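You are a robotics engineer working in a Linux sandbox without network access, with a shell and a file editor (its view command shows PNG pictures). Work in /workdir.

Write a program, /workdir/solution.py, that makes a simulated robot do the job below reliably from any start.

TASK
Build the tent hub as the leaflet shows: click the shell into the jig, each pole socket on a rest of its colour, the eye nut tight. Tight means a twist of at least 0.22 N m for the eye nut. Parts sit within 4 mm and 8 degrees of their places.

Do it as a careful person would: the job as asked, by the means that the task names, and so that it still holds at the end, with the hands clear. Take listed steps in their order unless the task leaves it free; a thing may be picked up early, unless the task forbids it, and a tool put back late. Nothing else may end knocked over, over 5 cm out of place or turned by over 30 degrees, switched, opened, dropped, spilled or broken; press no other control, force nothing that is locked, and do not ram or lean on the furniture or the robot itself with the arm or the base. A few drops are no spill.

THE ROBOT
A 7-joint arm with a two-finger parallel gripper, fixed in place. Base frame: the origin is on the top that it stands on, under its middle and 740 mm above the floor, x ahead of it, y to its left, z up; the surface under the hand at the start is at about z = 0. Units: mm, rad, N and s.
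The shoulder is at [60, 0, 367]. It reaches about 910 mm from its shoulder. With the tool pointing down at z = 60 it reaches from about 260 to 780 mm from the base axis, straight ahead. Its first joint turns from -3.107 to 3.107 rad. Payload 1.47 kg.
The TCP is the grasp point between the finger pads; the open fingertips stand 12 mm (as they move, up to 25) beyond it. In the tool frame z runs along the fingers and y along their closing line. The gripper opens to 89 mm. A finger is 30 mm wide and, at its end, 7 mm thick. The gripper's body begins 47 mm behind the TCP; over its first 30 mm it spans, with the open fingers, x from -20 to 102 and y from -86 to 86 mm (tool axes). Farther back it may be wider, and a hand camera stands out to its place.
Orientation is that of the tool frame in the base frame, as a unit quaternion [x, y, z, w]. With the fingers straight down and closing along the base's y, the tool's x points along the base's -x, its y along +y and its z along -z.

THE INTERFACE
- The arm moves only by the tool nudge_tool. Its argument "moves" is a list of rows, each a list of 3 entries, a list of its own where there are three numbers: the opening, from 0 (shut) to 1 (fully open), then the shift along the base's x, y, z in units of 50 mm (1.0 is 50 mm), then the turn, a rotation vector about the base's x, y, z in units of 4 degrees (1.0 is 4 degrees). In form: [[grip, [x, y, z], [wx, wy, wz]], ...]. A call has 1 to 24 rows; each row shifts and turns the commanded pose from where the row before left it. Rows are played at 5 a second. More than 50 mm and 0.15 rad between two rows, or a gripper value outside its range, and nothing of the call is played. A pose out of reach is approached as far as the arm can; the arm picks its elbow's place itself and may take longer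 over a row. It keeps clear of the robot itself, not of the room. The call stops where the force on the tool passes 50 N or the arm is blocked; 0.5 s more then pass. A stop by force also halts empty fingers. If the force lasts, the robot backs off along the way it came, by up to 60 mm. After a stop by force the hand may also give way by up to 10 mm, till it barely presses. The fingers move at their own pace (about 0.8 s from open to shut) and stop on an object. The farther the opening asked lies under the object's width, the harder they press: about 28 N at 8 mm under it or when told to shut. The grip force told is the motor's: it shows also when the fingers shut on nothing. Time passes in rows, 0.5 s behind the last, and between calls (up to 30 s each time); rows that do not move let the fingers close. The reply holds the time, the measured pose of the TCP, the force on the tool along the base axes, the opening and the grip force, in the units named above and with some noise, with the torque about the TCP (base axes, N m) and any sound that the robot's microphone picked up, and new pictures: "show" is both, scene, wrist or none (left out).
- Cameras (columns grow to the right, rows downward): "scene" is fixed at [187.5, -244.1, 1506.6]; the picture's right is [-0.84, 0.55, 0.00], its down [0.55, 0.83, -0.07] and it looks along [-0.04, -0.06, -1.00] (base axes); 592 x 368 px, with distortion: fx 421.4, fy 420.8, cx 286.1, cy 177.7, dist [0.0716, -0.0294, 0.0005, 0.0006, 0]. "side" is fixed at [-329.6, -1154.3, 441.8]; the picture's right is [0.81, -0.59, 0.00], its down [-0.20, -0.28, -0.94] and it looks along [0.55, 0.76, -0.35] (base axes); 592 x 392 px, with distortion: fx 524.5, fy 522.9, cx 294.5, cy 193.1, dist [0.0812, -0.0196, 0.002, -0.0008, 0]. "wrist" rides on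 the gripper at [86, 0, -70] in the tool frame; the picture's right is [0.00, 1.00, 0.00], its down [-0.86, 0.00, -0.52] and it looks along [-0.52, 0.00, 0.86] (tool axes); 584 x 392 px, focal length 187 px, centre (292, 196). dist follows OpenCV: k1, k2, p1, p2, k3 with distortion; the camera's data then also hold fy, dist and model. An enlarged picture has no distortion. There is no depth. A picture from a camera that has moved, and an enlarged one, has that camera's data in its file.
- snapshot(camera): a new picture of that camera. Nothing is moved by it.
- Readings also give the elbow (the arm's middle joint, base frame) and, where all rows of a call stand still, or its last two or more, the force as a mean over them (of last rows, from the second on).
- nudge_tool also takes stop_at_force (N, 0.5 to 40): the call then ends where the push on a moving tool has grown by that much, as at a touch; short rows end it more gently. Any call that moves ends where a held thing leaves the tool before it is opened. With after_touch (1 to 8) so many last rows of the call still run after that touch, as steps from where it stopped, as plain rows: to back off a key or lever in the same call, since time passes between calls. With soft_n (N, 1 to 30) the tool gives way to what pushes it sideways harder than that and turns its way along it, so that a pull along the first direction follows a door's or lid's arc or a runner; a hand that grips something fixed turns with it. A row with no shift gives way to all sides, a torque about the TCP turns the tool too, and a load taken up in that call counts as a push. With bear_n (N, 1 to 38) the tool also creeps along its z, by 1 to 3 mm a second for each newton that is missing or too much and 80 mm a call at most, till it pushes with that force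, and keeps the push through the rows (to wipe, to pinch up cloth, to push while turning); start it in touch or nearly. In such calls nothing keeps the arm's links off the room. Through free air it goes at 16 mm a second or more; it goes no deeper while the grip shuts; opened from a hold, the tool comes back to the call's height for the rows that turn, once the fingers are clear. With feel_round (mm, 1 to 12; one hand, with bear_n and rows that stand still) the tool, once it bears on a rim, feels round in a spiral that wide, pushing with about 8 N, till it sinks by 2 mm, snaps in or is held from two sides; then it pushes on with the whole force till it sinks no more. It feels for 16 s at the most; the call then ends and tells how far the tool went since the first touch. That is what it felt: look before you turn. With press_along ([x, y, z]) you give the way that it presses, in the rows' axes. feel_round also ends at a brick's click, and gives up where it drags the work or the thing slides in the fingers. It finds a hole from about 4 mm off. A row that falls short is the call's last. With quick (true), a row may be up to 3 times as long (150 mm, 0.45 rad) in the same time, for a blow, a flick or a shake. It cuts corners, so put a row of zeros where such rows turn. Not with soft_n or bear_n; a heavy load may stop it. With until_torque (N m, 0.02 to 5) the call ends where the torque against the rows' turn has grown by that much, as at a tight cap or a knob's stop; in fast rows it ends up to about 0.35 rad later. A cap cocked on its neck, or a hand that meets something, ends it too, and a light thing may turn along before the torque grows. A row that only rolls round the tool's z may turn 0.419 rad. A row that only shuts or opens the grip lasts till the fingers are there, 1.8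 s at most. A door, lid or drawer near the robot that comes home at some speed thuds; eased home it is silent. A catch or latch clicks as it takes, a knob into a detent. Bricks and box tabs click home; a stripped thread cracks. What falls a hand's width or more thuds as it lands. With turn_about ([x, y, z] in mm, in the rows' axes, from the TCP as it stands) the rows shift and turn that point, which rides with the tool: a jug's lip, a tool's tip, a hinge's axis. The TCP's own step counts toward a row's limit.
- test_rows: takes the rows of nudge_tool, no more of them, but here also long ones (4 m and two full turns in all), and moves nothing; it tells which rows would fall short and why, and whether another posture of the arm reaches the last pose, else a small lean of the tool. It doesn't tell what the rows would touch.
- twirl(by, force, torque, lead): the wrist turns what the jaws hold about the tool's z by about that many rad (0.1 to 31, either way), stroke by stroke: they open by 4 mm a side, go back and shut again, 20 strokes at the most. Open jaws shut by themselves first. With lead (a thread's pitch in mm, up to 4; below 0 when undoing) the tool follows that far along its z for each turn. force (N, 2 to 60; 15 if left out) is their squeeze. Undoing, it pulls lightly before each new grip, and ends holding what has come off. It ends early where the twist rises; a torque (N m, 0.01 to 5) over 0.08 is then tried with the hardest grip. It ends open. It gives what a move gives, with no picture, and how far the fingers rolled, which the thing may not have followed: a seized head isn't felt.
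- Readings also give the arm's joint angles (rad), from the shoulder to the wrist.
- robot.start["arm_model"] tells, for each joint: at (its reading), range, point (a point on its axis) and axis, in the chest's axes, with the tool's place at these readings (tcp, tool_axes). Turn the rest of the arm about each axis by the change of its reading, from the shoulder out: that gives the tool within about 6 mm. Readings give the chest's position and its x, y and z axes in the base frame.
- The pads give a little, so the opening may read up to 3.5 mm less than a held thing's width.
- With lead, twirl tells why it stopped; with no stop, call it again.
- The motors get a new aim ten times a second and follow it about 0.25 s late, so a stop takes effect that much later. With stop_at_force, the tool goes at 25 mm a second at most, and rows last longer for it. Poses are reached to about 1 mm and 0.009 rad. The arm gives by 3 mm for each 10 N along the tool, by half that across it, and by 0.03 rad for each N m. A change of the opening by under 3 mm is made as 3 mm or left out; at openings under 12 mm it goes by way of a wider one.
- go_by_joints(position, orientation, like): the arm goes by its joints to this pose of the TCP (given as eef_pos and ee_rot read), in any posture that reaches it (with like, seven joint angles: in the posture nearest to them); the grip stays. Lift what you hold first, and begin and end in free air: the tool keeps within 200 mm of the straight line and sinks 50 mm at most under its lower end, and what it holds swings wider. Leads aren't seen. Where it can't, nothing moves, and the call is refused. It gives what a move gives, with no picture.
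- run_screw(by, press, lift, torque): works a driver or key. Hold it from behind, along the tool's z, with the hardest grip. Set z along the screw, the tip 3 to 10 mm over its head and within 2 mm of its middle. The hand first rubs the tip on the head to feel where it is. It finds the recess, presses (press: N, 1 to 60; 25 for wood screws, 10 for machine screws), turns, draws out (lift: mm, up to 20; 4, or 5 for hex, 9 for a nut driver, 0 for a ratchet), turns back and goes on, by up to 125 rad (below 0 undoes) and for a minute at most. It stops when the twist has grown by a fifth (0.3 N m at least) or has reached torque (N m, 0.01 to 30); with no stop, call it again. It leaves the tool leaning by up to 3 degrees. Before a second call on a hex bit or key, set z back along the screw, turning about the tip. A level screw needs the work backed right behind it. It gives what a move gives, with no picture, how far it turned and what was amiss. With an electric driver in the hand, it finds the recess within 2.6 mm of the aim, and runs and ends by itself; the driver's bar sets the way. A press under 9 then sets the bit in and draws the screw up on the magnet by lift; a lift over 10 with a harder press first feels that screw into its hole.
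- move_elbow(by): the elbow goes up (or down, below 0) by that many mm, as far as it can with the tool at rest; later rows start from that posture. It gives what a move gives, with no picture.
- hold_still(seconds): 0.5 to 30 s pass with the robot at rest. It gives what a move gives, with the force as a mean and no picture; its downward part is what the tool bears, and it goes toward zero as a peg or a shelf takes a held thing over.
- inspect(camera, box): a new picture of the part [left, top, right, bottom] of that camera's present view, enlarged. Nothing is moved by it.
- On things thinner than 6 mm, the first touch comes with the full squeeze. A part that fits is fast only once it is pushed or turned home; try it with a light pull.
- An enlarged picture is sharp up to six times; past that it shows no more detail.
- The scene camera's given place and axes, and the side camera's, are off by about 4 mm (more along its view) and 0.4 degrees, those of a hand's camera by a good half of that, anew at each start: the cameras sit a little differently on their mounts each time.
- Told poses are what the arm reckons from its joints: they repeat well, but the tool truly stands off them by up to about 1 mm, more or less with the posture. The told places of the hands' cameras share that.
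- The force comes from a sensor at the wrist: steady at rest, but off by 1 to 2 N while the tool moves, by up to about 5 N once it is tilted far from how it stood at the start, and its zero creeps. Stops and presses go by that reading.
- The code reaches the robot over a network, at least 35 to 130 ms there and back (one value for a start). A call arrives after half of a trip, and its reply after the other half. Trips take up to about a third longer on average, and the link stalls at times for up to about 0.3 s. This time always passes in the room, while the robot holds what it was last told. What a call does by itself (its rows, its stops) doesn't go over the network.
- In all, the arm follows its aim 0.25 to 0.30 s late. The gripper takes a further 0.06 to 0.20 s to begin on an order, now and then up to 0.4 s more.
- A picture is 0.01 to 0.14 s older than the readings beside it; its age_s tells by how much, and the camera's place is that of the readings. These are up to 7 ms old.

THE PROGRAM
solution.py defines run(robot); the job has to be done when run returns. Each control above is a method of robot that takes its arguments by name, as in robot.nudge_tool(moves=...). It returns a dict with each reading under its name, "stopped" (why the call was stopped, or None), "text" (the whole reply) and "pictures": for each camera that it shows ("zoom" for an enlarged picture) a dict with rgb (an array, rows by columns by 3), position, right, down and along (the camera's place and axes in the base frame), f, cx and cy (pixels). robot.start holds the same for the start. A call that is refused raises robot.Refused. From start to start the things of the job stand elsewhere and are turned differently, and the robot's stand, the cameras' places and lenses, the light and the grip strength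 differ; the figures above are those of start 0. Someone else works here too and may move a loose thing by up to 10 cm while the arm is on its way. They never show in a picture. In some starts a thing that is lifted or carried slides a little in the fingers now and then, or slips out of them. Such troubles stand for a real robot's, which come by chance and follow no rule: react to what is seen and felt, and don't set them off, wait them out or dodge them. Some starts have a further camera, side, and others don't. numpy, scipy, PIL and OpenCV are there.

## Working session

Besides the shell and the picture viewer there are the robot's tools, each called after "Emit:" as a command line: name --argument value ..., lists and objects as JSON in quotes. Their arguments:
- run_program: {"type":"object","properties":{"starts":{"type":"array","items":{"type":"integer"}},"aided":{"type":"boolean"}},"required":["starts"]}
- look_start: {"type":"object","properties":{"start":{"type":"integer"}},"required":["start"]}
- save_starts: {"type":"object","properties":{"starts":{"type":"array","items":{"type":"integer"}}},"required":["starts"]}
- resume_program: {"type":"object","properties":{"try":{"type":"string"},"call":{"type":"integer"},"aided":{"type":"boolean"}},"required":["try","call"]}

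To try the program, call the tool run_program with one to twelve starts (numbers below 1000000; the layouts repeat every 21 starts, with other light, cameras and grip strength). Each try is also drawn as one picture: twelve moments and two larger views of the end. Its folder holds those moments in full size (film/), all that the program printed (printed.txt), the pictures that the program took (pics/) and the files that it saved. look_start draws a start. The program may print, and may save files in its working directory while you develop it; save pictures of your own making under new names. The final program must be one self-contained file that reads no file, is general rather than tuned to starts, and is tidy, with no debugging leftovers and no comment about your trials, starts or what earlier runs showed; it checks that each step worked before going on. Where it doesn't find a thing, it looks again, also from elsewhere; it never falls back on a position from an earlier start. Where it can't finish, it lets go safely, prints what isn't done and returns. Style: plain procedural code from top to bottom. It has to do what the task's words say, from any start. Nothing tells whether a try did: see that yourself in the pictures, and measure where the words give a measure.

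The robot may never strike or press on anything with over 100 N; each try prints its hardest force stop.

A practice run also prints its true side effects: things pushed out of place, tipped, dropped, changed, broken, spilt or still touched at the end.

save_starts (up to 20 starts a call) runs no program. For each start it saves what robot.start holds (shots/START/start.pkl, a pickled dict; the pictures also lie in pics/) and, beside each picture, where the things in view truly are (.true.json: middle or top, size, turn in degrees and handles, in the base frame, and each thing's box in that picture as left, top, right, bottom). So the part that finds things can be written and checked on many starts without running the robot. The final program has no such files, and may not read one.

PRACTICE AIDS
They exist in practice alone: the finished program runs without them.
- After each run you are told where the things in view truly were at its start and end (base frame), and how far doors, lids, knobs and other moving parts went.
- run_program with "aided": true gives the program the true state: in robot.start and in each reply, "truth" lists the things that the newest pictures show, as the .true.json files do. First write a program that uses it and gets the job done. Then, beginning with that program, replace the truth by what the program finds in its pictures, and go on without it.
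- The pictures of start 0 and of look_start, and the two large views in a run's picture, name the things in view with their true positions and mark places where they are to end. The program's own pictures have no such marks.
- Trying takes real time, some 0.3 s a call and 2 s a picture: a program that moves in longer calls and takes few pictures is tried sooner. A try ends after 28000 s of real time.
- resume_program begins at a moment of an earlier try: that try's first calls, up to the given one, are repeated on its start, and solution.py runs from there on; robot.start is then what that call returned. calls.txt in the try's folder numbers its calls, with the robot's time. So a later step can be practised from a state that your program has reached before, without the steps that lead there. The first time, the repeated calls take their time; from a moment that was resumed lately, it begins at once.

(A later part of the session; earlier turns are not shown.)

```bash
cd /workdir; cmp solution.py final_073.py && echo same; wc solution.py; ls runs | tail -30; ls runs/073_start193; head -50 runs/073_start193/printed.txt; grep -n -i -E "stop|force" runs/073_start193/calls.txt | head -20
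```

```text
same
 1832 11774 89051 solution.py
070_start185
070_start186
070_start187
070_start188
070_start189
071_start180
072_start190
072_start191
072_start192
072_start193
072_start194
072_start195
072_start196
072_start197
072_start198
072_start199
072_start200
072_start201
073_start193
073_start202
073_start203
073_start204
073_start205
073_start206
073_start207
073_start208
073_start209
073_start210
073_start211
073_start212
calls.txt
film
film.png
pics
printed.txt
solution.py
The tent hub is built and the eye nut is tight.
```

View /workdir/runs/073_start212/film.png

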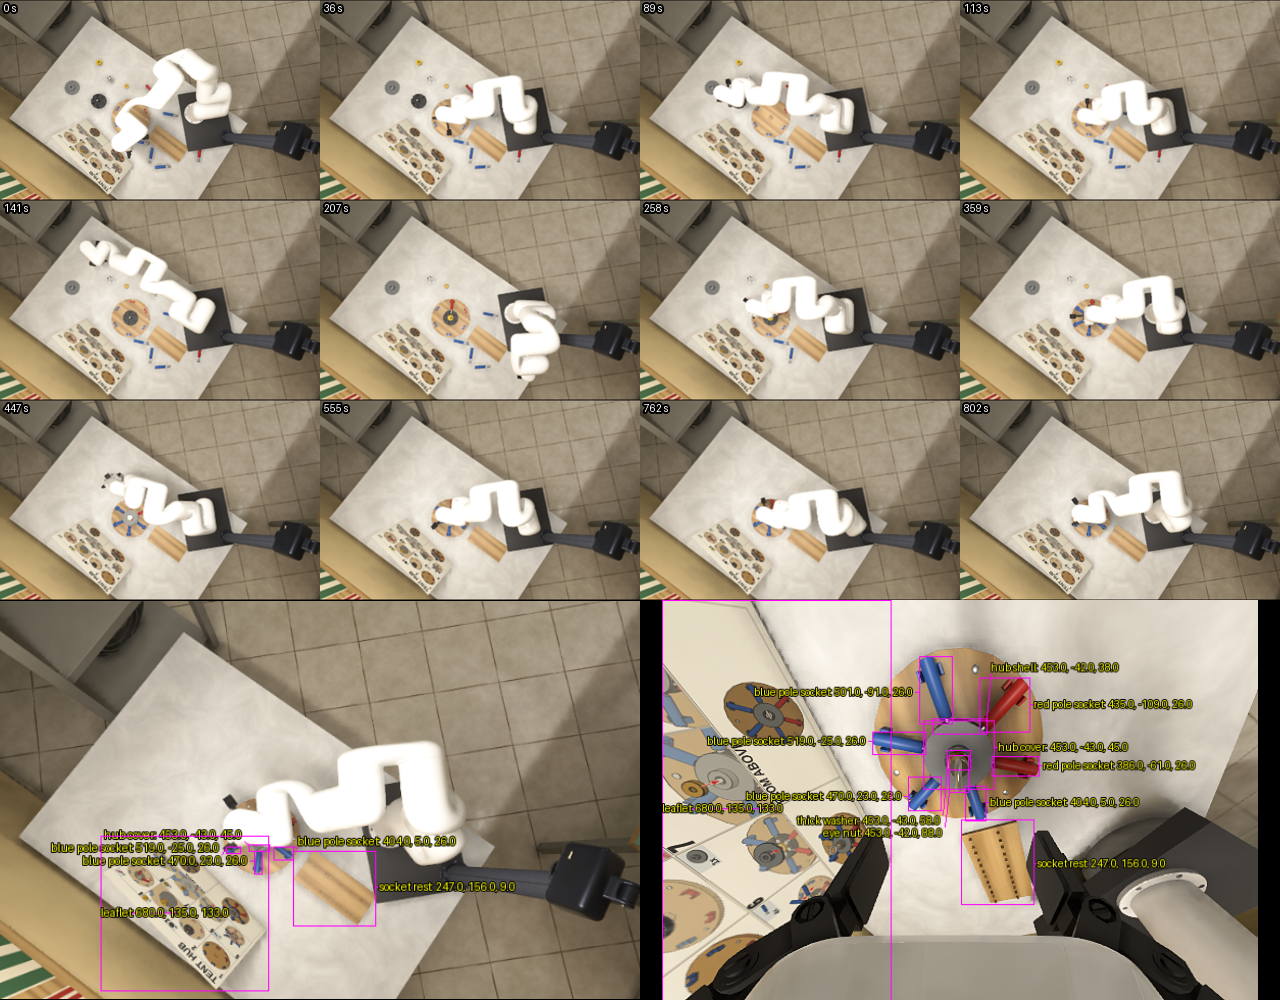

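```bash
cd /workdir; wc -l runs/073_start193/calls.txt; head -20 runs/073_start193/calls.txt | cut -c1-250; ls runs/073_start193/pics | wc -l; ls runs/073_start193/pics | head; ls dev; cat dev/build.sh
```

```text
466 runs/073_start193/calls.txt
1 1.2 s nudge_tool
2 1.3 s inspect
3 1.4 s inspect
4 8.4 s go_by_joints
5 11.7 s go_by_joints
6 11.8 s inspect
7 11.9 s inspect
8 22.4 s go_by_joints
9 22.5 s inspect
10 25.3 s go_by_joints
11 25.4 s inspect
12 30.1 s go_by_joints
13 30.1 s inspect
14 33.0 s go_by_joints
15 33.1 s inspect
16 41.6 s go_by_joints
17 41.7 s inspect
18 43.9 s inspect
19 50.2 s inspect
20 54.5 s inspect
140
000_scene.json
000_scene.png
000_side.json
000_side.png
000_wrist.json
000_wrist.png
002_zoom.json
002_zoom.png
003_zoom.json
003_zoom.png
base0.py
build.sh
chk.sh
e1.py
e2.py
e3.py
e4.py
fix_start0.npy
hooks.py
meas.py
mont.py
off.py
p1_geom.py
p2_shapes.py
p3_vision.py
p4_plan.py
p5_move.py
p6_find.py
p7_task.py
p8_run.py
resume.txt
sub.py
sum.sh
t_193.py
t_97.py
t_board.py
t_bug.py
t_catch.py
t_cp.py
t_drop.py
t_ends.py
t_ends2.py
t_ends3.py
t_ends4.py
t_false.py
t_far.py
t_far2.py
t_foot.py
t_foot2.py
t_h3.py
t_held.py
t_held2.py
t_inplace.py
t_inplace2.py
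t_leaf.py
t_loc.py
t_mc.py
t_mc2.py
t_nut.py
t_nut2.py
t_plan.py
t_rad.py
t_route.py
t_speed.py
t_w68.py
t_wash.py
t_wash2.py
tr.py
tr.sh
truth.py
util.py
views.py
x1.py
x10.py
x11.py
x12.py
x2.py
x20.py
x21.py
x22.py
x23.py
x24.py
x25.json
x25.py
x26.py
x27.py
x28.py
x29.py
x3.py
x30.py
x31.py
x4.py
x5.py
x6.py
x7.py
x8.py
x9.py
#!/bin/bash
# build.sh [extra files...] : core parts + extras
cd /workdir/dev; cat p1_geom.py p2_shapes.py p3_vision.py p4_plan.py p5_move.py p6_find.py p7_task.py "$@" > ../solution.py; python3 -c "import ast;ast.parse(open('/workdir/solution.py').read())"
```

View /workdir/runs/073_start193/film.png

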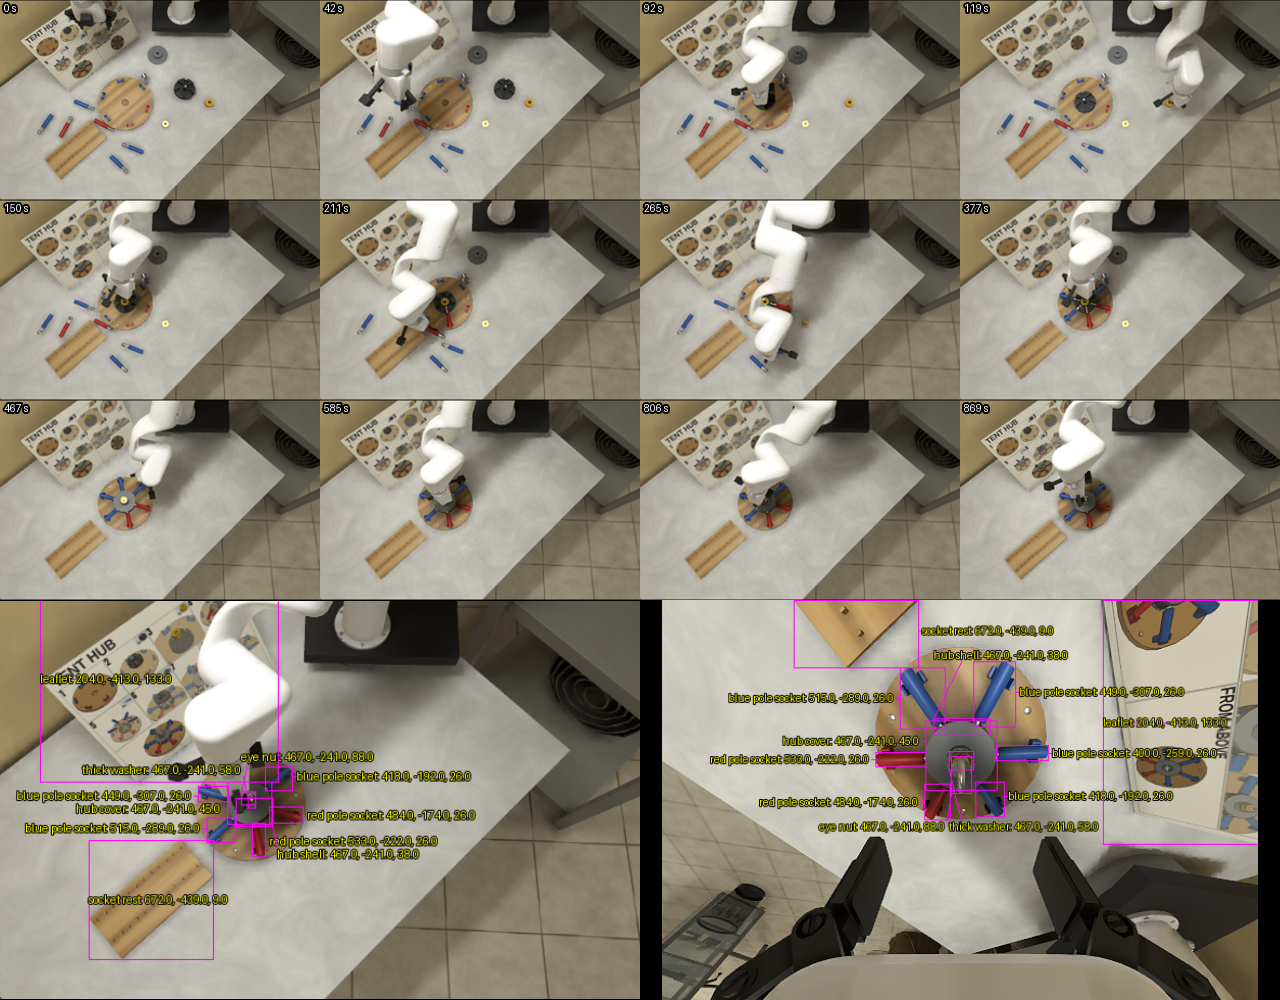

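```bash
cd /workdir/dev; cat hooks.py; cat tr.sh; cat tr.py | head -60; cat sum.sh; cat chk.sh; cat p8_run.py
```

```text
# ---- development hooks
import pickle as _pickle, time as _time, re as _re
_LOG = []
_calls = [0]
_truth = {}
_say = open('trace.txt', 'w')
def SAY(*a): print(*a, file=_say, flush=True)
def _p(pose): return '%s tilt %.1f yaw %.1f' % (pose[:3, 3].round(1), np.arccos(np.clip(abs(pose[2, 2]), 0, 1)) / DEG, heading(pose[:3, 0] if abs(pose[2,2])>.7 else pose[:3, 2]) / DEG)
_NAMES = {'hub shell': 'shell', 'hub cover': 'cover', 'thick washer': 'washer', 'red pole socket': 'red socket', 'blue pole socket': 'blue socket'}
def TRUTH():
    for t in state['things']: SAY('   thing', t['name'], _p(t['pose']), t.get('mark', ''))
def CHECKPOINT(robot, label):
    SAY('CHECKPOINT', label, 'call', _calls[0])
    _pickle.dump({k: v for k, v in state.items() if k not in ('reply', 'cameras')}, open('cp%d.pkl' % _calls[0], 'wb'))
class _Robot:
    def __init__(self, robot): self.r = robot; self.start = robot.start; self.Refused = robot.Refused
    def __getattr__(self, name):
        def call(**kw):
            _calls[0] += 1; _after()
            try: r = getattr(self.r, name)(**kw)
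            except self.r.Refused as e:
                SAY(_calls[0], name, 'REFUSED', e); _calls[0] -= 1; raise
            if 'eef_pos' in r:
                extra = [l for l in r['text'].split('\n') if not _re.match(r"time_s|eef_pos|ee_rot|contact_f|torque:|gripper_w|grasp_f|joint|elbow|chest|stopped in|truth", l)]
                opts = {k: (np.round(v, 2) if np.ndim(v) else round(v, 2)) for k, v in kw.items() if k not in ('moves', 'position', 'orientation', 'like')}
                SAY(_calls[0], name[:5], len(kw.get('moves', [])) or '', opts or '', 't%.0f' % r['time_s'], np.array(r['eef_pos']), 'F', r['contact_force'], 'T', r['torque'][2], 'w', r['gripper_width'], r['grasp_force'],
                    np.round(r['joint angles'], 2) if name == 'go_by_joints' else '', (r['stopped'] or '')[:60], ' | '.join(extra)[:300])
            for t in r.get('truth', []) if isinstance(r.get('truth'), list) else []:
                _truth.setdefault('all', {})[(t['name'], tuple(t['centre']))] = t
            if 'truth' in r: _truth['last'] = r['truth']
            return r
        return call
def _things(): return [dict(name=t['name'], pose=t['pose'].copy(), seated=t.get('seated'), held=t is state['held']) for t in state['things']]
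def _after():
    if _LOG and 'after' not in _LOG[-1]: _LOG[-1]['after'] = dict(things=_things(), grip=state.get('grip'))
_take = take
def take(robot, camera, centre, zoom):
    v = _take(robot, camera, centre, zoom)
    _LOG.append(dict(camera=camera, call=_calls[0], tool=state['tool'].copy(), width=state['width'], pose=v['pose'].copy(), fix=state['fix'][camera].copy(),
                     f=v['f'], centre=v['centre'], joints=state['joints'], things=_things(),
                     held=state['held'] and state['held']['name'], grip=state.get('grip'), truth=_truth.get('last')))
    SAY(_calls[0], 'picture', len(_LOG) - 1, camera, 'zoom %.1f' % zoom)
    return v
def _wrap(name, before=None, after=None):
    f = globals()[name]
    def g(*a, **k):
        t0 = _time.process_time(); b = before(*a, **k) if before else None
        r = f(*a, **k)
        s = after(r, b, *a, **k) if after else ''
        if s is not None: SAY('  >', name, s, '(%.1fs)' % (_time.process_time() - t0))
        return r
    globals()[name] = g
_wrap('refit', None, lambda r, b, view, thing, reach: '%s q %.2f %s moved %s' % (thing['name'], r[1], _p(r[0]), (r[0] - thing['pose'])[:3, 3].round(1)))
_wrap('examine_held', lambda robot: inv(state['grip']), lambda r, b, robot: '%s %s %s change %s turn %s q %s' % (state['held']['name'], r, inv(state['grip'])[:3, 3].round(1), gap(b, inv(state['grip']))[0].round(1), (gap(b, inv(state['grip']))[1] / DEG).round(1), np.round([_qs[-11], max(_qs[-11:-2]), *_qs[-2:]], 2)))
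def _slide(b):
    name = state['held']['name']; out = ''
    for t in _truth.get('last') or []:
        mid = middle_of(name, state['tool'] @ b) if name != 'eye nut' else put(state['tool'] @ b, 25.7 * Z)
        if _NAMES.get(t['name'], t['name']) == name and np.linalg.norm(np.array(t['centre']) - mid) < 45:
            d = np.array(t['centre']) - mid
            out += ' TRUE d %s tool %s tilt %s tooltilt %.0f' % (d.round(1), (d @ state['tool'][:3, :3]).round(1), t.get('tilt'), np.arccos(-state['tool'][2, 2]) / DEG)
    return out
_wrap('examine_held', lambda robot: inv(state['grip']), lambda r, b, robot: _slide(b) or None)
_wrap('stud_offset', None, lambda r, b, robot: '%s q %.2f' % (r.round(1), _lastfit[1]))
_wrap('tighten', None, lambda r, b, robot, axis: 'end %s' % r.round(1))
_wrap('plan_pick', None, lambda r, b, thing, errand: '%s %s cost %.1f %s op %s' % (thing['name'], errand, r[0], r[1] is not None and _p(r[1]), r[3]))
_wrap('route', None, lambda r, b, *a: 'NONE' if r is None else None)
_wrap('survey', None, lambda r, b, *a: 'missing %s' % missing())
_wrap('locate', None, lambda r, b, views, name, c, reach: '%s mark %.2f %s' % (name, r[0], r[2] is not None and _p(r[2])))
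_wrap('learn_room', None, lambda r, b, robot: 'jig %s fix %s %s' % (_p(jig_pose()), state['fix']['wrist'][:3, 3].round(1), state['rests']))
_wrap('in_place', None, lambda r, b, robot, thing, seat: '%s %s q %.2f off %s turn %s' % (thing['name'], r, _lastfit[1], gap(seat, _lastfit[0])[0].round(1), (gap(seat, _lastfit[0])[1] / DEG).round(1)))
_wrap('set_down', None, lambda r, b, robot, target, entry: 'left %.1f part %s target %s' % (height_over(target), _p(state['tool'] @ inv(state['grip'])), _p(target)))
_wrap('adopt', lambda s, l: list(state['things']), lambda r, b, s, l: ' | '.join('%s %s' % (t['name'], _p(t['pose'])) for t in state['things'] if not any(t is o for o in b)) + ' best left: %s' % [(round(m, 2), n, p[:3, 3].round()) for m, n, p in sorted(s, key=lambda x: -x[0]) if n in missing() and not overlaps(n, p)][:2])
_wrap('handle', lambda robot, thing, errand: CHECKPOINT(robot, 'handle ' + thing['name']), lambda *a: None)
_wrap('pick', None, lambda r, b, robot, thing, errand: '%s %s %s' % (thing['name'], errand, r))
_wrap('plan_push', None, lambda r, b, thing: '%s %s' % (thing['name'], r and (_p(r[0]), r[2][:3, 3].round(), r[3][:3, 3].round())))
_lastfit = [None, 0]; _qs = []
_fit = fit
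def fit(*a):
    _lastfit[:] = _fit(*a); _qs.append(_lastfit[1]); return tuple(_lastfit)
_lastq = [0]
_quality = quality
def quality(*a):
    _lastq[0] = _quality(*a); return _lastq[0]
_run = run
def run(robot):
    np.set_printoptions(precision=2, suppress=True, linewidth=200, legacy='1.25')
    try:
        _run(_Robot(robot))
    finally:
        _pickle.dump(state.get('cameras'), open('cameras.pkl', 'wb'))
        _after()
        _pickle.dump(dict(log=_LOG, state={k: v for k, v in state.items() if k not in ('cameras', 'reply')}), open('log.pkl', 'wb'))
def RESUME(robot, path, at):
    state.clear(); state.update(_pickle.load(open(path, 'rb')))
    state['cameras'] = _pickle.load(open(path.rsplit('/', 1)[0] + '/cameras.pkl', 'rb'))
    _calls[0] = at + 1
    state.setdefault('tried', []); state.setdefault('clicked', True)
    if state.get("held") is None and robot.start["gripper_width"] < 10: state["opening"] = 0
    stay(robot)
#!/bin/bash
# tr.sh RUN [from-pattern] : short trace (no plain moves)
f=$(ls -d /workdir/runs/$1*/trace.txt | head -1)
awk -v p="$2" 'p=="" || $0 ~ p {on=1} on' $f | grep -E '^  >|^CHECK|picture|stopped|heard|REFUSED|left the|^[A-Z]' | sed -E 's/ stopped in row ([0-9]+): the force on the tool changed by as much a/ TOUCH/; s/ \([0-9]\.[0-9]s\)//' | awk '/picture/ {printf "[p%s] ", $3; next} {print}' | cut -c1-${W:-200}
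TRUE_NAMES={'hub shell':'shell','hub cover':'cover','thick washer':'washer','red pole socket':'red socket','blue pole socket':'blue socket'}
def from_truth(t):
    n=TRUE_NAMES.get(t['name'],t['name']); c=np.array(t['centre'],float); yaw=t['yaw']*DEG; foot=t['foot_top_z'][0]
    if 'pole' in t['name']: pose=frame(c,yaw*Z)@frame(turn=90*DEG*Y)
    elif n=='leaflet': pose=frame(c*[1,1,0],yaw*Z)@frame([0,-96,0])
    elif n=='eye nut':
        pose=frame(c,yaw*Z)@frame(turn=t['tilt']*DEG*X)@frame(-26.5*Z)
    else: pose=frame([c[0],c[1],foot],yaw*Z)
    return dict(name=n,pose=pose)
#!/bin/bash
# sum.sh RUNPREFIX : only the unusual lines of each trace
for d in /workdir/runs/$1*; do echo "== $(basename $d) pictures $(grep -c ' picture ' $d/trace.txt)"
grep -E 'missing|locate|pick .* False|route NONE|REFUSED|left the|pop|crack|thud|plan_push|in_place .* False|examine_held .* False|pick .* shift|feel_round|blocked|short' $d/trace.txt | sed -E "s/\{'bear_n.*\)\}/FEEL/; s/the held thing left the tool.*/DROP/; s/ \([0-9]\.[0-9]s\)//" | uniq | cut -c1-${W:-150} | head -${N:-25}; done
#!/bin/bash
# chk.sh RUN : sounds, top twist, nut set-downs, counts of drops
for d in /workdir/runs/$1*; do f=$d/trace.txt
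echo $(basename $d) $(grep -oE "heard: [a-z ,]+" $f | cut -c8- | tr '\n' '|') "T" $(grep -B14 'tighten end' $f | grep -oE ' T [-0-9.]+' | cut -c4- | sort -g | tail -1) "nut:" $(sed -n '/pick eye nut seat True/,$p' $f | grep -oE 'set_down left [-0-9.]+' | cut -c15-) "| lost:" $(grep -E '> locate' $f | awk '{print $3}' | uniq) "| pushes" $(grep -c plan_push $f); done


def withdraw(robot):
    """Set down what is still held and raise the hand clear of the work."""
    if state['held']:
        put_aside(robot)
    set_opening(robot, max(state['opening'], state['width'] + 8))
    lift(robot, max(220 - state['tool'][2, 3], 0))


def run(robot):
    begin(robot)
    try:
        learn_room(robot)
        survey(robot, PARTS)
        for names in STEPS:
            do_step(robot, names)
        print('The tent hub is built and the eye nut is tight.')
    except Exception as trouble:
        undone = [name for name, (count, _) in PARTS.items() if sum('seated' in t for t in things_named(name)) < count]
        print(f"Stopped: {trouble}. Not done: {', '.join(undone)}.")
    withdraw(robot)
```

```bash
cd /workdir/dev; cat p7_task.py
```

```text
# ---------------------------------------------------------------- handling the parts

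STEPS = (['shell'], ['buffer ring'], ['red socket', 'blue socket'], ['cover'], ['washer'], ['eye nut'])
FASTENED = ('shell', 'eye nut')
ON_STUD = ('washer', 'eye nut')
PITCH = 1.25  # of the stud's thread
THREAD = 7.2  # how far a started nut has to run down
TWIST = 0.33  # half as much again as the nut needs
GIVE = 0.2  # how far the hand gives way for each newton
FORK = 13  # the opening at which the fingers turn the nut's eye without gripping it
# How high over its place a part is lined up, just before it can meet anything.
ENTRY = {'shell': 17, 'buffer ring': 51, 'red socket': 24, 'blue socket': 24, 'cover': 42, 'washer': 24, 'eye nut': 18}


def holding():
    """Whether the part that was taken is still between the fingers."""
    squeezing = state['reply']['grasp_force'] > 3
    return state['held'] is not None and squeezing and abs(state['width'] - state['held_width']) < 2.5


def grasp(robot, thing):
    """Shut the fingers on the part between them: gently on rubber, and on a round socket, which jaws that snap shut
    can shoot out. Tells whether the part is there."""
    width, height, _ = GRIPS[kind_of(thing)]
    soft = thing['name'] == 'buffer ring'
    set_opening(robot, width - 4 if soft or 'socket' in thing['name'] else 0)
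    part = inv(state['tool']) @ thing['pose']
    part[1, 3] -= put(part, height * Z)[1]
    state.update(held=thing, held_width=width - 1.5 * soft, grip=inv(part))
    if not holding():
        state['held'] = None
    return holding()


def found_seated(thing):
    """Mark a part that needs no push or twist as seated, if it lies in one of its seats."""
    if thing['name'] not in FASTENED:
        for pose in seats_for(thing['name']):
            if alike(thing['pose'], pose):
                thing.update(pose=pose, seated=True)
    return 'seated' in thing


def pick(robot, thing, errand):
    """Go over a part, look at it closely and take it. Tells whether it is in the hand."""
    looks = 0
    for _ in range(5):
        _, pose, joints, opening = plan_pick(thing, errand)
        if pose is None:
            return False
        hover = moved(pose, HOVER * Z)
        shift, turn = gap(state['tool'], hover)
        state['opening'] = opening
        if looks and np.linalg.norm(shift) < 45 and np.linalg.norm(turn) < 0.5:
            break
        if travel(robot, hover, joints):
            stay(robot)
            looks, before = looks + 1, thing['pose']
            if not examine(robot, thing) or found_seated(thing):
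                return False
            if looks > 2 and alike(thing['pose'], before):
                break
    else:
        return False
    state['tried'].append(pose)
    move(robot, [hover])
    if abs(state['width'] - opening) > 1.5:
        stay(robot)
    above = moved(pose, 20 * Z)
    if move(robot, [above], 10, stop_at_force=6):
        settle(robot, above, above[:3, 3])
        sink = 5.5 * (kind_of(thing) == 'eye nut')  # its flat eye is taken with the fingertips right down on the table
        if not lift(robot, pose[2, 3] - sink - state['tool'][2, 3], step=2.5, stop_at_force=4):
            lift(robot, 1)
    if state['tool'][2, 3] < pose[2, 3] + 4 and grasp(robot, thing):
        lift(robot, 35, step=10)
        return True
    set_opening(robot, opening)
    lift(robot, HOVER)
    thing['misses'] = thing.get('misses', 0) + 1
    if thing['misses'] == 3:
        forget(thing)
    return False


def let_go(robot):
    """Open the fingers and draw them up, noting where the part was left."""
    state['held']['pose'] = state['tool'] @ inv(state['grip'])
    state['held'] = None
    set_opening(robot, state['width'] + 8)
    lift(robot, HOVER, step=12)


def put_aside(robot):
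    """Give up the part that was taken, to look for it anew. If it is still in the fingers, however it sits there,
    it is first lowered over a free spot till it touches."""
    thing, tool = state['held'], state['tool']
    if stay(robot)['grasp_force'] > 3 and state['width'] > 3:
        place = put(tool, fingertip(state['width']) * Z) * [1, 1, 0]
        for spot in free_spots(thing):
            turn = (heading(outward(spot)) - heading(outward(place))) * Z
            if travel(robot, frame(spot + max(100 - tool[2, 3], 0) * Z, turn) @ frame(-place) @ tool):
                break
        lift(robot, -state['tool'][2, 3], step=4, stop_at_force=4)
        let_go(robot)
    else:
        thing['pose'], state['held'] = tool @ inv(state['grip']), None
    forget(thing)


def hover_for(target):
    """The tool's pose with the held part over its target, but drawn away from the robot's stand where that is near."""
    part = moved(target, HOVER * Z)
    room = depth(MODELS['stand']['shape'], put(part, corners_of(state['held']['name']))).min()
    return moved(part, max(20 - room, 0) * outward(part[:3, 3])) @ state['grip']


def carry(robot, errand):
    """Bring the held part over its target and measure it there. Gives the target, or None."""
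    targets, looked = targets_for(state['held'], errand), False
    to_wind = (state['held']['name'], errand) == ('eye nut', 'seat')  # then the wrist needs room to turn
    for _ in range(5):
        wrist, weight = (-2.6, 4) if to_wind else (state['joints'][6], 0.5)
        choices = (set_down_choices(state['held_width'], state['grip'], targets)
                   or set_down_choices(state['held_width'], state['grip'], targets, -1 if errand == 'seat' else -4))
        if not choices or not holding():
            return None
        _, target, joints = min(choices, key=lambda choice: choice[0] + weight * abs(choice[2][6] - wrist))
        hover = hover_for(target)
        shift, turn = gap(state['tool'], hover)
        if looked and np.linalg.norm(shift) < 25 and np.linalg.norm(turn) < 0.3:
            return target
        looked = travel(robot, hover, joints) and holding()
        if looked:
            examine_held(robot)
    return None


def height_over(target):
    """How high the held part is over its target."""
    return (state['tool'] @ inv(state['grip']) - target)[2, 3]


def set_down(robot, target, entry):
    """Line the held part up at the entry height and lower it till it touches: the nut very gently,
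    as its cone can lever the shell out of the jig."""
    above = moved(target @ state['grip'], entry * Z)
    step, touch = (0.6, 2) if state['held']['name'] == 'eye nut' else (2.2, 4)
    move(robot, [hover_for(target)])
    state['tare'] = state['force']
    if move(robot, [above], 10, stop_at_force=8):
        settle(robot, above, target[:3, 3] + entry * Z)
        lift(robot, -entry - 3, step=step, stop_at_force=touch)


def put_on_table(robot, errand):
    """Stand the held part up, or lay it down, on a free spot."""
    for _ in range(3):
        target = carry(robot, errand)
        if target is None:
            return
        set_down(robot, target, 12)
        if holding() and height_over(target) < 5:
            thing = state['held']
            let_go(robot)
            if errand == 'stand':
                thing['pose'] = moved(thing['pose'], -thing['pose'][2, 3] * Z, np.cross(thing['pose'][:3, 2], Z))
            else:
                thing['pose'][2, 3] = target[2, 3]
            thing['shifted'] = True
            return


def push(robot, thing):
    """Slide a part that can't be gripped into the open with the shut fingers. Tells whether that could be tried."""
    state['opening'] = 89
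    if not any(travel(robot, vantage(middle_of(thing['name'], thing['pose']), 150, spin)) for spin in (0, 90, -90)):
        return False
    stay(robot)
    if not examine(robot, thing):
        return False
    if np.isfinite(plan_pick(thing, 'shift')[0]):
        return True
    set_opening(robot, 0)
    plan = plan_push(thing)
    if plan is None or not travel(robot, moved(plan[0], HOVER * Z), plan[1]):
        return False
    first, _, bend, last = plan
    way = (last - bend)[:3, 3]
    state['tried'].append(first)
    if not move(robot, [first], 3, stop_at_force=4):
        lift(robot, -1.3)
    move(robot, [pose + state['aim'] - first for pose in (bend, last)], 4, stop_at_force=8)
    thing['pose'] = moved(thing['pose'], 0.7 * (state['tool'] - bend)[:3, 3] * [1, 1, 0])
    move(robot, [moved(state['aim'], 3 * (Z - unit(way)))])
    lift(robot, HOVER, step=12)
    return True


def is_fast(robot):
    """Try what the fingers grip with a light pull, less than the hub's weight if the shell is not clicked in."""
    rest, width = state['tool'], state['width']
    move(robot, [rest])
    for _ in range(10):
        if state['force'][2] < state['tare'][2] - (3 if state['clicked'] else 1.6):
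            return move(robot, [rest])
        if state['tool'][2, 3] > rest[2, 3] + 1.5 or abs(state['width'] - width) > 2:
            break
        lift(robot, 0.6)
    return False


def click_in(robot):
    """Press the shell home, giving way to the side. Tells whether it was heard to snap in."""
    for _ in range(20):
        move(robot, [moved(state['aim'], GIVE * state['force'] * [1, 1, 0] - 1.5 * Z)])
        if state['clicked'] or state['force'][2] > 36:
            break
    move(robot, [state['tool']])
    return state['clicked']


def ease_in(robot, target):
    """Lower a socket whose neck has met an edge of its slot, stepping off that edge. Tells whether it is down."""
    across = np.cross(Z, target[:3, 2])
    if height_over(target) > 4:
        for _ in range(22):
            side, up = np.array([across, Z]) @ (state['force'] - state['tare'])
            on_edge = up > 4 and abs(side) > 0.8
            if up > 6 and not on_edge or height_over(target) < 2 or not holding():
                break
            move(robot, [moved(state['aim'], np.clip(0.4 * side, -0.8, 0.8) * across - (not on_edge) * 1.3 * Z)])
    return -4 < height_over(target) < 7


def wind(robot, angle, swing, offset=np.zeros(3), **options):
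    """Turn the nut down its thread, giving way to what pushes the hand. The offset leads from the nut's axis
    to the tool, in the tool's axes. Tells whether the nut ran freely."""
    count = int(np.ceil(angle / 0.8))
    for _ in range(count):
        turn, arm = -angle / count * Z, state['tool'][:3, :3] @ offset
        yielding = GIVE * np.clip(state['force'] - 1.5 * Z, -4, 4)
        shift = put(frame(turn=turn), arm) - arm + PITCH * turn / 2 / np.pi + yielding
        if not move(robot, [moved(state['aim'], shift, turn)], swing=swing, **options):
            return False
    return True


def start_thread(robot):
    """Turn the nut, lightly pressed on the stud. Tells whether the thread has caught."""
    lift(robot, -1)
    wind(robot, 2.2 - state['joints'][6], 0.14, -inv(state['grip'])[:3, 3], until_torque=0.15)
    return is_fast(robot)


def goes_home(robot, target):
    """Get the held part, which touches near its seat, to stay there. Tells whether that worked."""
    name = state['held']['name']
    if name == 'eye nut':
        return height_over(target) > 4 and start_thread(robot)
    if 'socket' in name:
        return ease_in(robot, target)
    slack = 6.5 if name == 'shell' else 3
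    if height_over(target) > slack:
        stay(robot, 2, bear_n=8, feel_round=3, press_along=[0, 0, -1])
        state['aim'] = moved(state['tool'], -2 * GIVE * state['force'])
        move(robot, [state['tool']])
    return height_over(target) < slack and holding() and (name != 'shell' or click_in(robot) and is_fast(robot))


def straddle(robot, foot):
    """Turn the open hand back by half a turn and set the fingers round the nut's eye, with some play,
    so that they turn it like a fork and can't lever the shell out of the jig."""
    _, height, below = GRIPS['standing nut']
    place = foot + (height - below + fingertip(FORK)) * Z
    pose = frame(place, (heading(state['tool'][:3, 1]) - np.pi / 2) * Z) @ frame(turn=np.pi * Y)
    move(robot, [moved(pose, turn=turn * Z) for turn in np.linspace(0, np.pi * (state['joints'][6] > 0.4), 4)],
         swing=0.14)
    set_opening(robot, FORK)


def tighten(robot, foot):
    """Run the started nut down in half turns, then grip it and twist it tight. A shell that has popped out is pressed
    home again through the tight nut. The foot is the middle of the nut's lower face; gives that point at the end."""
    set_opening(robot, 52)
    for _ in range(24):
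        straddle(robot, foot)
        first, zero = state['joints'][6], state['reply']['torque'][2]
        free = wind(robot, 2 - first, 0.066, until_torque=0.1)
        move(robot, [moved(state['aim'], turn=(FORK - GRIPS['standing nut'][0]) / 30 * Z)])
        if not free:
            set_opening(robot, 0)
            for _ in range(45):
                if state['reply']['torque'][2] - zero < TWIST:
                    wind(robot, 0.02, 0.02)
        tight = not free and state['reply']['torque'][2] - zero >= TWIST
        if tight and not (state['clicked'] or any(click_in(robot) for _ in range(3))):
            raise RuntimeError('the shell has come loose from the jig')
        foot = np.append(state['aim'][:2, 3], foot[2] - PITCH * (state['joints'][6] - first) / 2 / np.pi)
        set_opening(robot, 52)
        if tight and state['clicked']:
            return foot
    raise RuntimeError('the eye nut does not get tight')


def seat(robot):
    """Put the held part in its place on the jig and let go."""
    thing, name = state['held'], state['held']['name']
    for _ in range(3):
        target = carry(robot, 'seat')
        if target is None:
            return
        set_down(robot, moved(target, stud_offset(robot)) if name in ON_STUD else target, ENTRY[name])
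        if holding() and goes_home(robot, target):
            break
        lift(robot, max(ENTRY[name] - height_over(target), 0), step=10)
        move(robot, [moved(state['aim'], gap(state['aim'], hover_for(target))[0])], 10)
    else:
        return
    if name == 'eye nut':
        state['held'] = None
        end = tighten(robot, np.append((state['tool'] @ inv(state['grip']))[:2, 3], target[2, 3] + THREAD))
        lift(robot, HOVER, step=12)
        if abs(end[2] - target[2, 3]) > 3.5:
            raise RuntimeError('the eye nut has jammed before its seat')
    else:
        let_go(robot)
    state['aim'] = state['tool']
    if name == 'shell':
        jig_pose()[:2, 3] = target[:2, 3] = (target[:2, 3] + thing['pose'][:2, 3]) / 2
    if name == 'buffer ring':
        target = seats_for(name)[0]
    if name in FASTENED or in_place(robot, thing, target):
        thing.update(pose=target, seated=True)


def next_errand(loose):
    """The loose part that is easiest to go on with, and what to do with it."""
    plans = []
    for thing in loose:
        errand = 'stand' if kind_of(thing) in ('eye nut', 'edgewise nut') else 'seat'
        plans.append((plan_pick(thing, errand)[0], thing, errand))
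    cost, thing, errand = min(plans, key=lambda plan: plan[0])
    if cost < 14 or np.isfinite(cost) and thing.get('shifted'):
        return thing, errand
    if np.isinf(cost):
        state['refused'].clear()
    shift, other = min(((plan_pick(t, 'shift')[0], t) for t in loose), key=lambda plan: plan[0])
    if np.isfinite(shift):
        return other, 'shift'
    return thing, errand if np.isfinite(cost) else 'push'


def handle(robot, thing, errand):
    """Do one errand with a part. A part that slips away or can't be got at is forgotten, to be looked for anew."""
    if errand == 'push':
        if not push(robot, thing):
            forget(thing)
    elif pick(robot, thing, errand):
        if errand == 'seat':
            seat(robot)
        if holding():
            put_on_table(robot, 'shift' if errand == 'seat' else errand)
        if state['held']:
            put_aside(robot)


def mount(robot, name):
    """Bring all parts of one kind into their places."""
    fruitless = 0
    for _ in range(20 + 4 * PARTS[name][0]):
        loose = [t for t in things_named(name) if 'seated' not in t]
        if name in missing() and not (fruitless and loose):
            seek(robot, name, fruitless)
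            fruitless = fruitless + 1 if name in missing() else 0
            if fruitless == 3:
                raise RuntimeError(f'the {name} was not found')
        elif loose:
            handle(robot, *next_errand(loose))
        else:
            return
    raise RuntimeError(f'the {name} could not be fitted')


def stay_seated(robot, names):
    """Look at the parts of these kinds once more, from above. One that is not in its seat is forgotten."""
    doubtful = [thing for name in names for thing in things_named(name) if name not in FASTENED]
    state['opening'] = 89
    for spin in (0, 90, -90, 45):
        if doubtful and travel(robot, station(jig_pose()[:3, 3] + 150 * Z, spin, 12)):
            stay(robot)
            doubtful = [thing for thing in doubtful if not in_place(robot, thing, thing['pose'])]
    for thing in doubtful:
        forget(thing)
    return not doubtful


def do_step(robot, names):
    """Do one step of the leaflet, and again if its parts do not stay in their seats."""
    for _ in range(3):
        for name in names:
            mount(robot, name)
        if stay_seated(robot, names):
            return
    raise RuntimeError('a part does not stay in its seat')


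def begin(robot):
    """Set up the state from the first readings."""
    start, wrist = robot.start, robot.start['pictures']['wrist']
    state.clear()
    state.update(bias=np.zeros(3), clicked=False)
    note(start)
    state['bias'] = wrist['position'] - put(state['tool'], WRIST_CAMERA)
    note(start)
    state.update(arm=start['arm_model'], chest=frame(start['chest position']), aim=state['tool'], opening=89.0,
                 held=None, refused=[], tried=[], doubted=[], lost={}, table=[],
                 things=[dict(name='stand', pose=np.eye(4))],
                 cameras=start['pictures'], fix={camera: np.eye(4) for camera in start['pictures']},
                 mount=inv(state['tool']) @ axes_of(wrist), surveyed=False)
```

```bash
cd /workdir/dev; cat p5_move.py
```

```text
# ---------------------------------------------------------------- moving and looking

WRIST_CAMERA = (85.7, 0, -69.8)


def note(reply):
    """Keep a reply's readings, and whether the shell was last heard to snap in or to pop out."""
    tool = frame(reply['eef_pos'] + state['bias'], Rotation.from_quat(reply['ee_rot']).as_rotvec())
    heard = reply['text'].partition('heard:')[2]
    state.update(reply=reply, tool=tool, joints=np.array(reply['joint angles']), width=reply['gripper_width'],
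                 force=np.array(reply['contact_force']),
                 clicked='snap' in heard or state['clicked'] and 'pop' not in heard)
    if reply['stopped']:
        state['aim'] = tool
    return reply


def move(robot, poses, step=30, swing=0.12, **options):
    """Go through the poses in straight rows. Tells whether the arm got through unstopped."""
    rows = []
    for pose in poses:
        shift, turn = gap(state['aim'], pose)
        count = int(np.ceil(max(np.linalg.norm(shift) / step, np.linalg.norm(turn) / swing) - 1e-3))
        places = np.linspace(state['aim'][:3, 3], pose[:3, 3], count + 1).round(1)  # the arm takes steps of 0.1 mm
        rows += [[state['opening'] / 89, (way / 50).tolist(), (turn / count / 4 / DEG).tolist()]
                 for way in np.diff(places, axis=0)]
        state['aim'] = pose
    return not any(note(robot.nudge_tool(moves=rows[i:i + 24], **options))['stopped'] for i in range(0, len(rows), 24))


def stay(robot, count=1, **options):
    return note(robot.nudge_tool(moves=[[state['opening'] / 89, [0, 0, 0], [0, 0, 0]]] * count, **options))


def set_opening(robot, opening):
    state['opening'] = float(np.clip(opening, 0, 89))
    stay(robot)


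def lift(robot, height, **options):
    return move(robot, [moved(state['aim'], height * Z)], **options)


def settle(robot, pose, point):
    """Correct small lags of the joints, so that the point, which rides with the tool, is over its place."""
    local = put(inv(pose), point)
    for _ in range(3):
        miss = point - put(state['tool'], local)
        if np.hypot(*miss[:2]) < 0.5 or not move(robot, [moved(state['aim'], 0.6 * miss * [1, 1, 0])]):
            return


def travel(robot, goal, joints=None):
    """Go to the goal round everything that is known. Tells whether the tool got there."""
    held = state['held']
    load = put(inv(state['grip']), corners_of(held['name'])) if held else np.zeros((1, 3))
    way = route(goal, postures(goal[None])[0][0] if joints is None else joints, load)
    if way is None:
        state['refused'].append(goal)
        return False
    up, legs, down = way
    if np.abs(up[-1] - state['tool']).max() > 2 and not move(robot, up):
        return False
    for pose, angles in legs:
        try:
            note(robot.go_by_joints(position=(pose[:3, 3] - state['bias']).tolist(), like=angles.tolist(),
                                    orientation=Rotation.from_matrix(pose[:3, :3]).as_quat().tolist()))
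        except robot.Refused:
            state['refused'].append(goal)
            return False
        if state['reply']['stopped']:
            return False
        state['aim'] = pose
    return move(robot, down)


def camera_view(camera):
    """Where a camera is now, as a view without a picture."""
    picture = state['cameras'][camera]
    pose = state['tool'] @ state['mount'] if camera == 'wrist' else axes_of(picture)
    return dict(pose=pose @ state['fix'][camera], f=picture['f'], centre=np.array([picture['cx'], picture['cy']]),
                size=np.array(picture['rgb'].shape[1::-1]), screens=[])


def take(robot, camera, centre, zoom):
    """An enlarged view round a pixel of the camera."""
    size = camera_view(camera)['size']
    half = size / 2 / np.clip(zoom, 1, 6)
    centre = np.clip(centre, half, size - half)
    picture = robot.inspect(camera=camera,
                            box=np.round([*(centre - half), *(centre + half)]).tolist())['pictures']['zoom']
    screens = [(MODELS[t['name']]['shape'], t['pose']) for t in things_named('leaflet') + things_named('stand')]
    return view_of(picture, axes_of(picture) @ state['fix'][camera],
                   screens + [(hand_shape(state['width'])[1:], state['tool'])])


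def look(robot, points, margin, camera='wrist'):
    """A view that holds the points and a margin round them."""
    whole = camera_view(camera)
    pixels = project(whole, points)
    span = np.ptp(pixels, axis=0) + 2 * margin / pixel_size(whole, points.mean(0))
    return take(robot, camera, (pixels.min(0) + pixels.max(0)) / 2, (whole['size'] / span).min())
```

```bash
cd /workdir/dev; ./build.sh p8_run.py hooks.py; grep -c . ../solution.py; grep -n "stopped" ../runs/072_start193/trace.txt | grep -v "changed by as much" | head
```

```text
1608
54:36 nudge 1  t86 [397.7  24.8  93.4] F [0.3, 0.3, -0.1] T 0.0 w 0.0 22.8  stopped in row 1: the held thing left the tool; the commande mean force: [0.17, 0.21, -0.04]
134:90 nudge 2 {'bear_n': 8, 'feel_round': 3, 'press_along': array([ 0,  0, -1])} t208 [ 467.2 -240.4   57.5] F [-0.8, 0.5, 1.0] T 0.01 w 35.9 10.0  stopped in row 2: it sank and bears again, or is held from t mean force: [-1.25, 0.83, 7.3] | the tool went since the first touch: [0.5, 0.2, 0.1]
```

Emit:
run_program --starts '[193]'

```text
start 193: the program ran to its end; ended at 885 s after 465 calls; force stops 0; side effects: none; picture: runs/074_start193/film.png
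truly, at the start (base frame, mm): buffer ring middle [456.0, 136.0, 9.0], turned 1.0 degrees; blue pole socket middle [572.0, -583.0, 9.0], turned 152.0 degrees; blue pole socket middle [484.0, -422.0, 9.0], turned -111.0 degrees; blue pole socket middle [666.0, -199.0, 9.0], turned 70.0 degrees; blue pole socket middle [733.0, -250.0, 9.0], turned -130.0 degrees; red pole socket middle [580.0, -491.0, 9.0], turned -23.0 degrees; red pole socket middle [571.0, -327.0, 9.0], turned -117.0 degrees; hub cover middle [225.0, -102.0, 9.0], turned 21.0 degrees; thick washer middle [557.0, -59.0, 4.0], turned -97.0 degrees; hub shell middle [397.0, 24.0, 33.0], turned -128.0 degrees; eye nut middle [351.0, -154.0, 9.0], turned 122.0 degrees; leaflet middle [204.0, -413.0, 133.0], turned 133.0 degrees
truly, at the end (base frame, mm): buffer ring middle [467.0, -241.0, 26.0], turned -39.0 degrees; blue pole socket middle [419.0, -192.0, 26.0], turned 135.0 degrees; blue pole socket middle [449.0, -307.0, 26.0], turned -105.0 degrees; blue pole socket middle [516.0, -289.0, 26.0], turned -45.0 degrees; blue pole socket middle [399.0, -258.0, 26.0], turned -165.0 degrees; red pole socket middle [534.0, -223.0, 26.0], turned 15.0 degrees; red pole socket middle [485.0, -175.0, 26.0], turned 75.0 degrees; hub cover middle [467.0, -241.0, 45.0], turned 16.0 degrees; thick washer middle [467.0, -240.0, 58.0], turned -129.0 degrees; hub shell middle [467.0, -241.0, 38.0], turned -165.0 degrees; eye nut middle [467.0, -241.0, 88.0], turned -77.0 degrees; leaflet middle [204.0, -413.0, 133.0], turned 133.0 degrees; socket rest middle [672.0, -439.0, 9.0], turned 135.0 degrees
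The tent hub is built and the eye nut is tight.
```

```bash
cd /workdir; cp final_073.py solution.py; paste <(cat runs/073_start193/calls.txt) <(cat runs/074_start193/calls.txt) | awk '{print}' > /tmp/cmp.txt; diff <(cut -d' ' -f4 runs/073_start193/calls.txt) <(cut -d' ' -f4 runs/074_start193/calls.txt); awk '{a=$2-pa; b=$6-pb; pa=$2; pb=$6; printf "%s %s %.1f | %s %.1f\n", $1,$4,a,$8,b}' /tmp/cmp.txt | sed -n '20,466p' | column -c 200 | head -120
```

```text
56,58d55
< nudge_tool
< nudge_tool
< nudge_tool
119a117,120
> go_by_joints
> nudge_tool
> inspect
> nudge_tool
143a145
> nudge_tool
151,152d152
< nudge_tool
< nudge_tool
164d163
< nudge_tool
225,227d223
< nudge_tool
< nudge_tool
< nudge_tool
289a286
> go_by_joints
294a292
> go_by_joints
307a306
> nudge_toolbash: column: command not found
```

```bash
cd /workdir; grep -E "CHECKPOINT|heard" runs/074_start193/trace.txt | cut -c1-200; ls /tmp/bash_jobs.$UID | wc -l
```

```text
CHECKPOINT handle shell call 26
47 nudge 1  t105 [ 467.3 -241.1   63.1] F [-4.2, 1.7, 20.1] T -0.01 w 14.0 27.6   heard: snap
CHECKPOINT handle buffer ring call 55
CHECKPOINT handle red socket call 79
CHECKPOINT handle red socket call 95
CHECKPOINT handle red socket call 104
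CHECKPOINT handle red socket call 113
CHECKPOINT handle blue socket call 136
CHECKPOINT handle blue socket call 153
CHECKPOINT handle blue socket call 170
CHECKPOINT handle blue socket call 188
CHECKPOINT handle cover call 214
CHECKPOINT handle washer call 234
CHECKPOINT handle eye nut call 254
CHECKPOINT handle eye nut call 264
CHECKPOINT handle eye nut call 267
CHECKPOINT handle eye nut call 277
CHECKPOINT handle eye nut call 280
CHECKPOINT handle eye nut call 290
CHECKPOINT handle eye nut call 311
1
```

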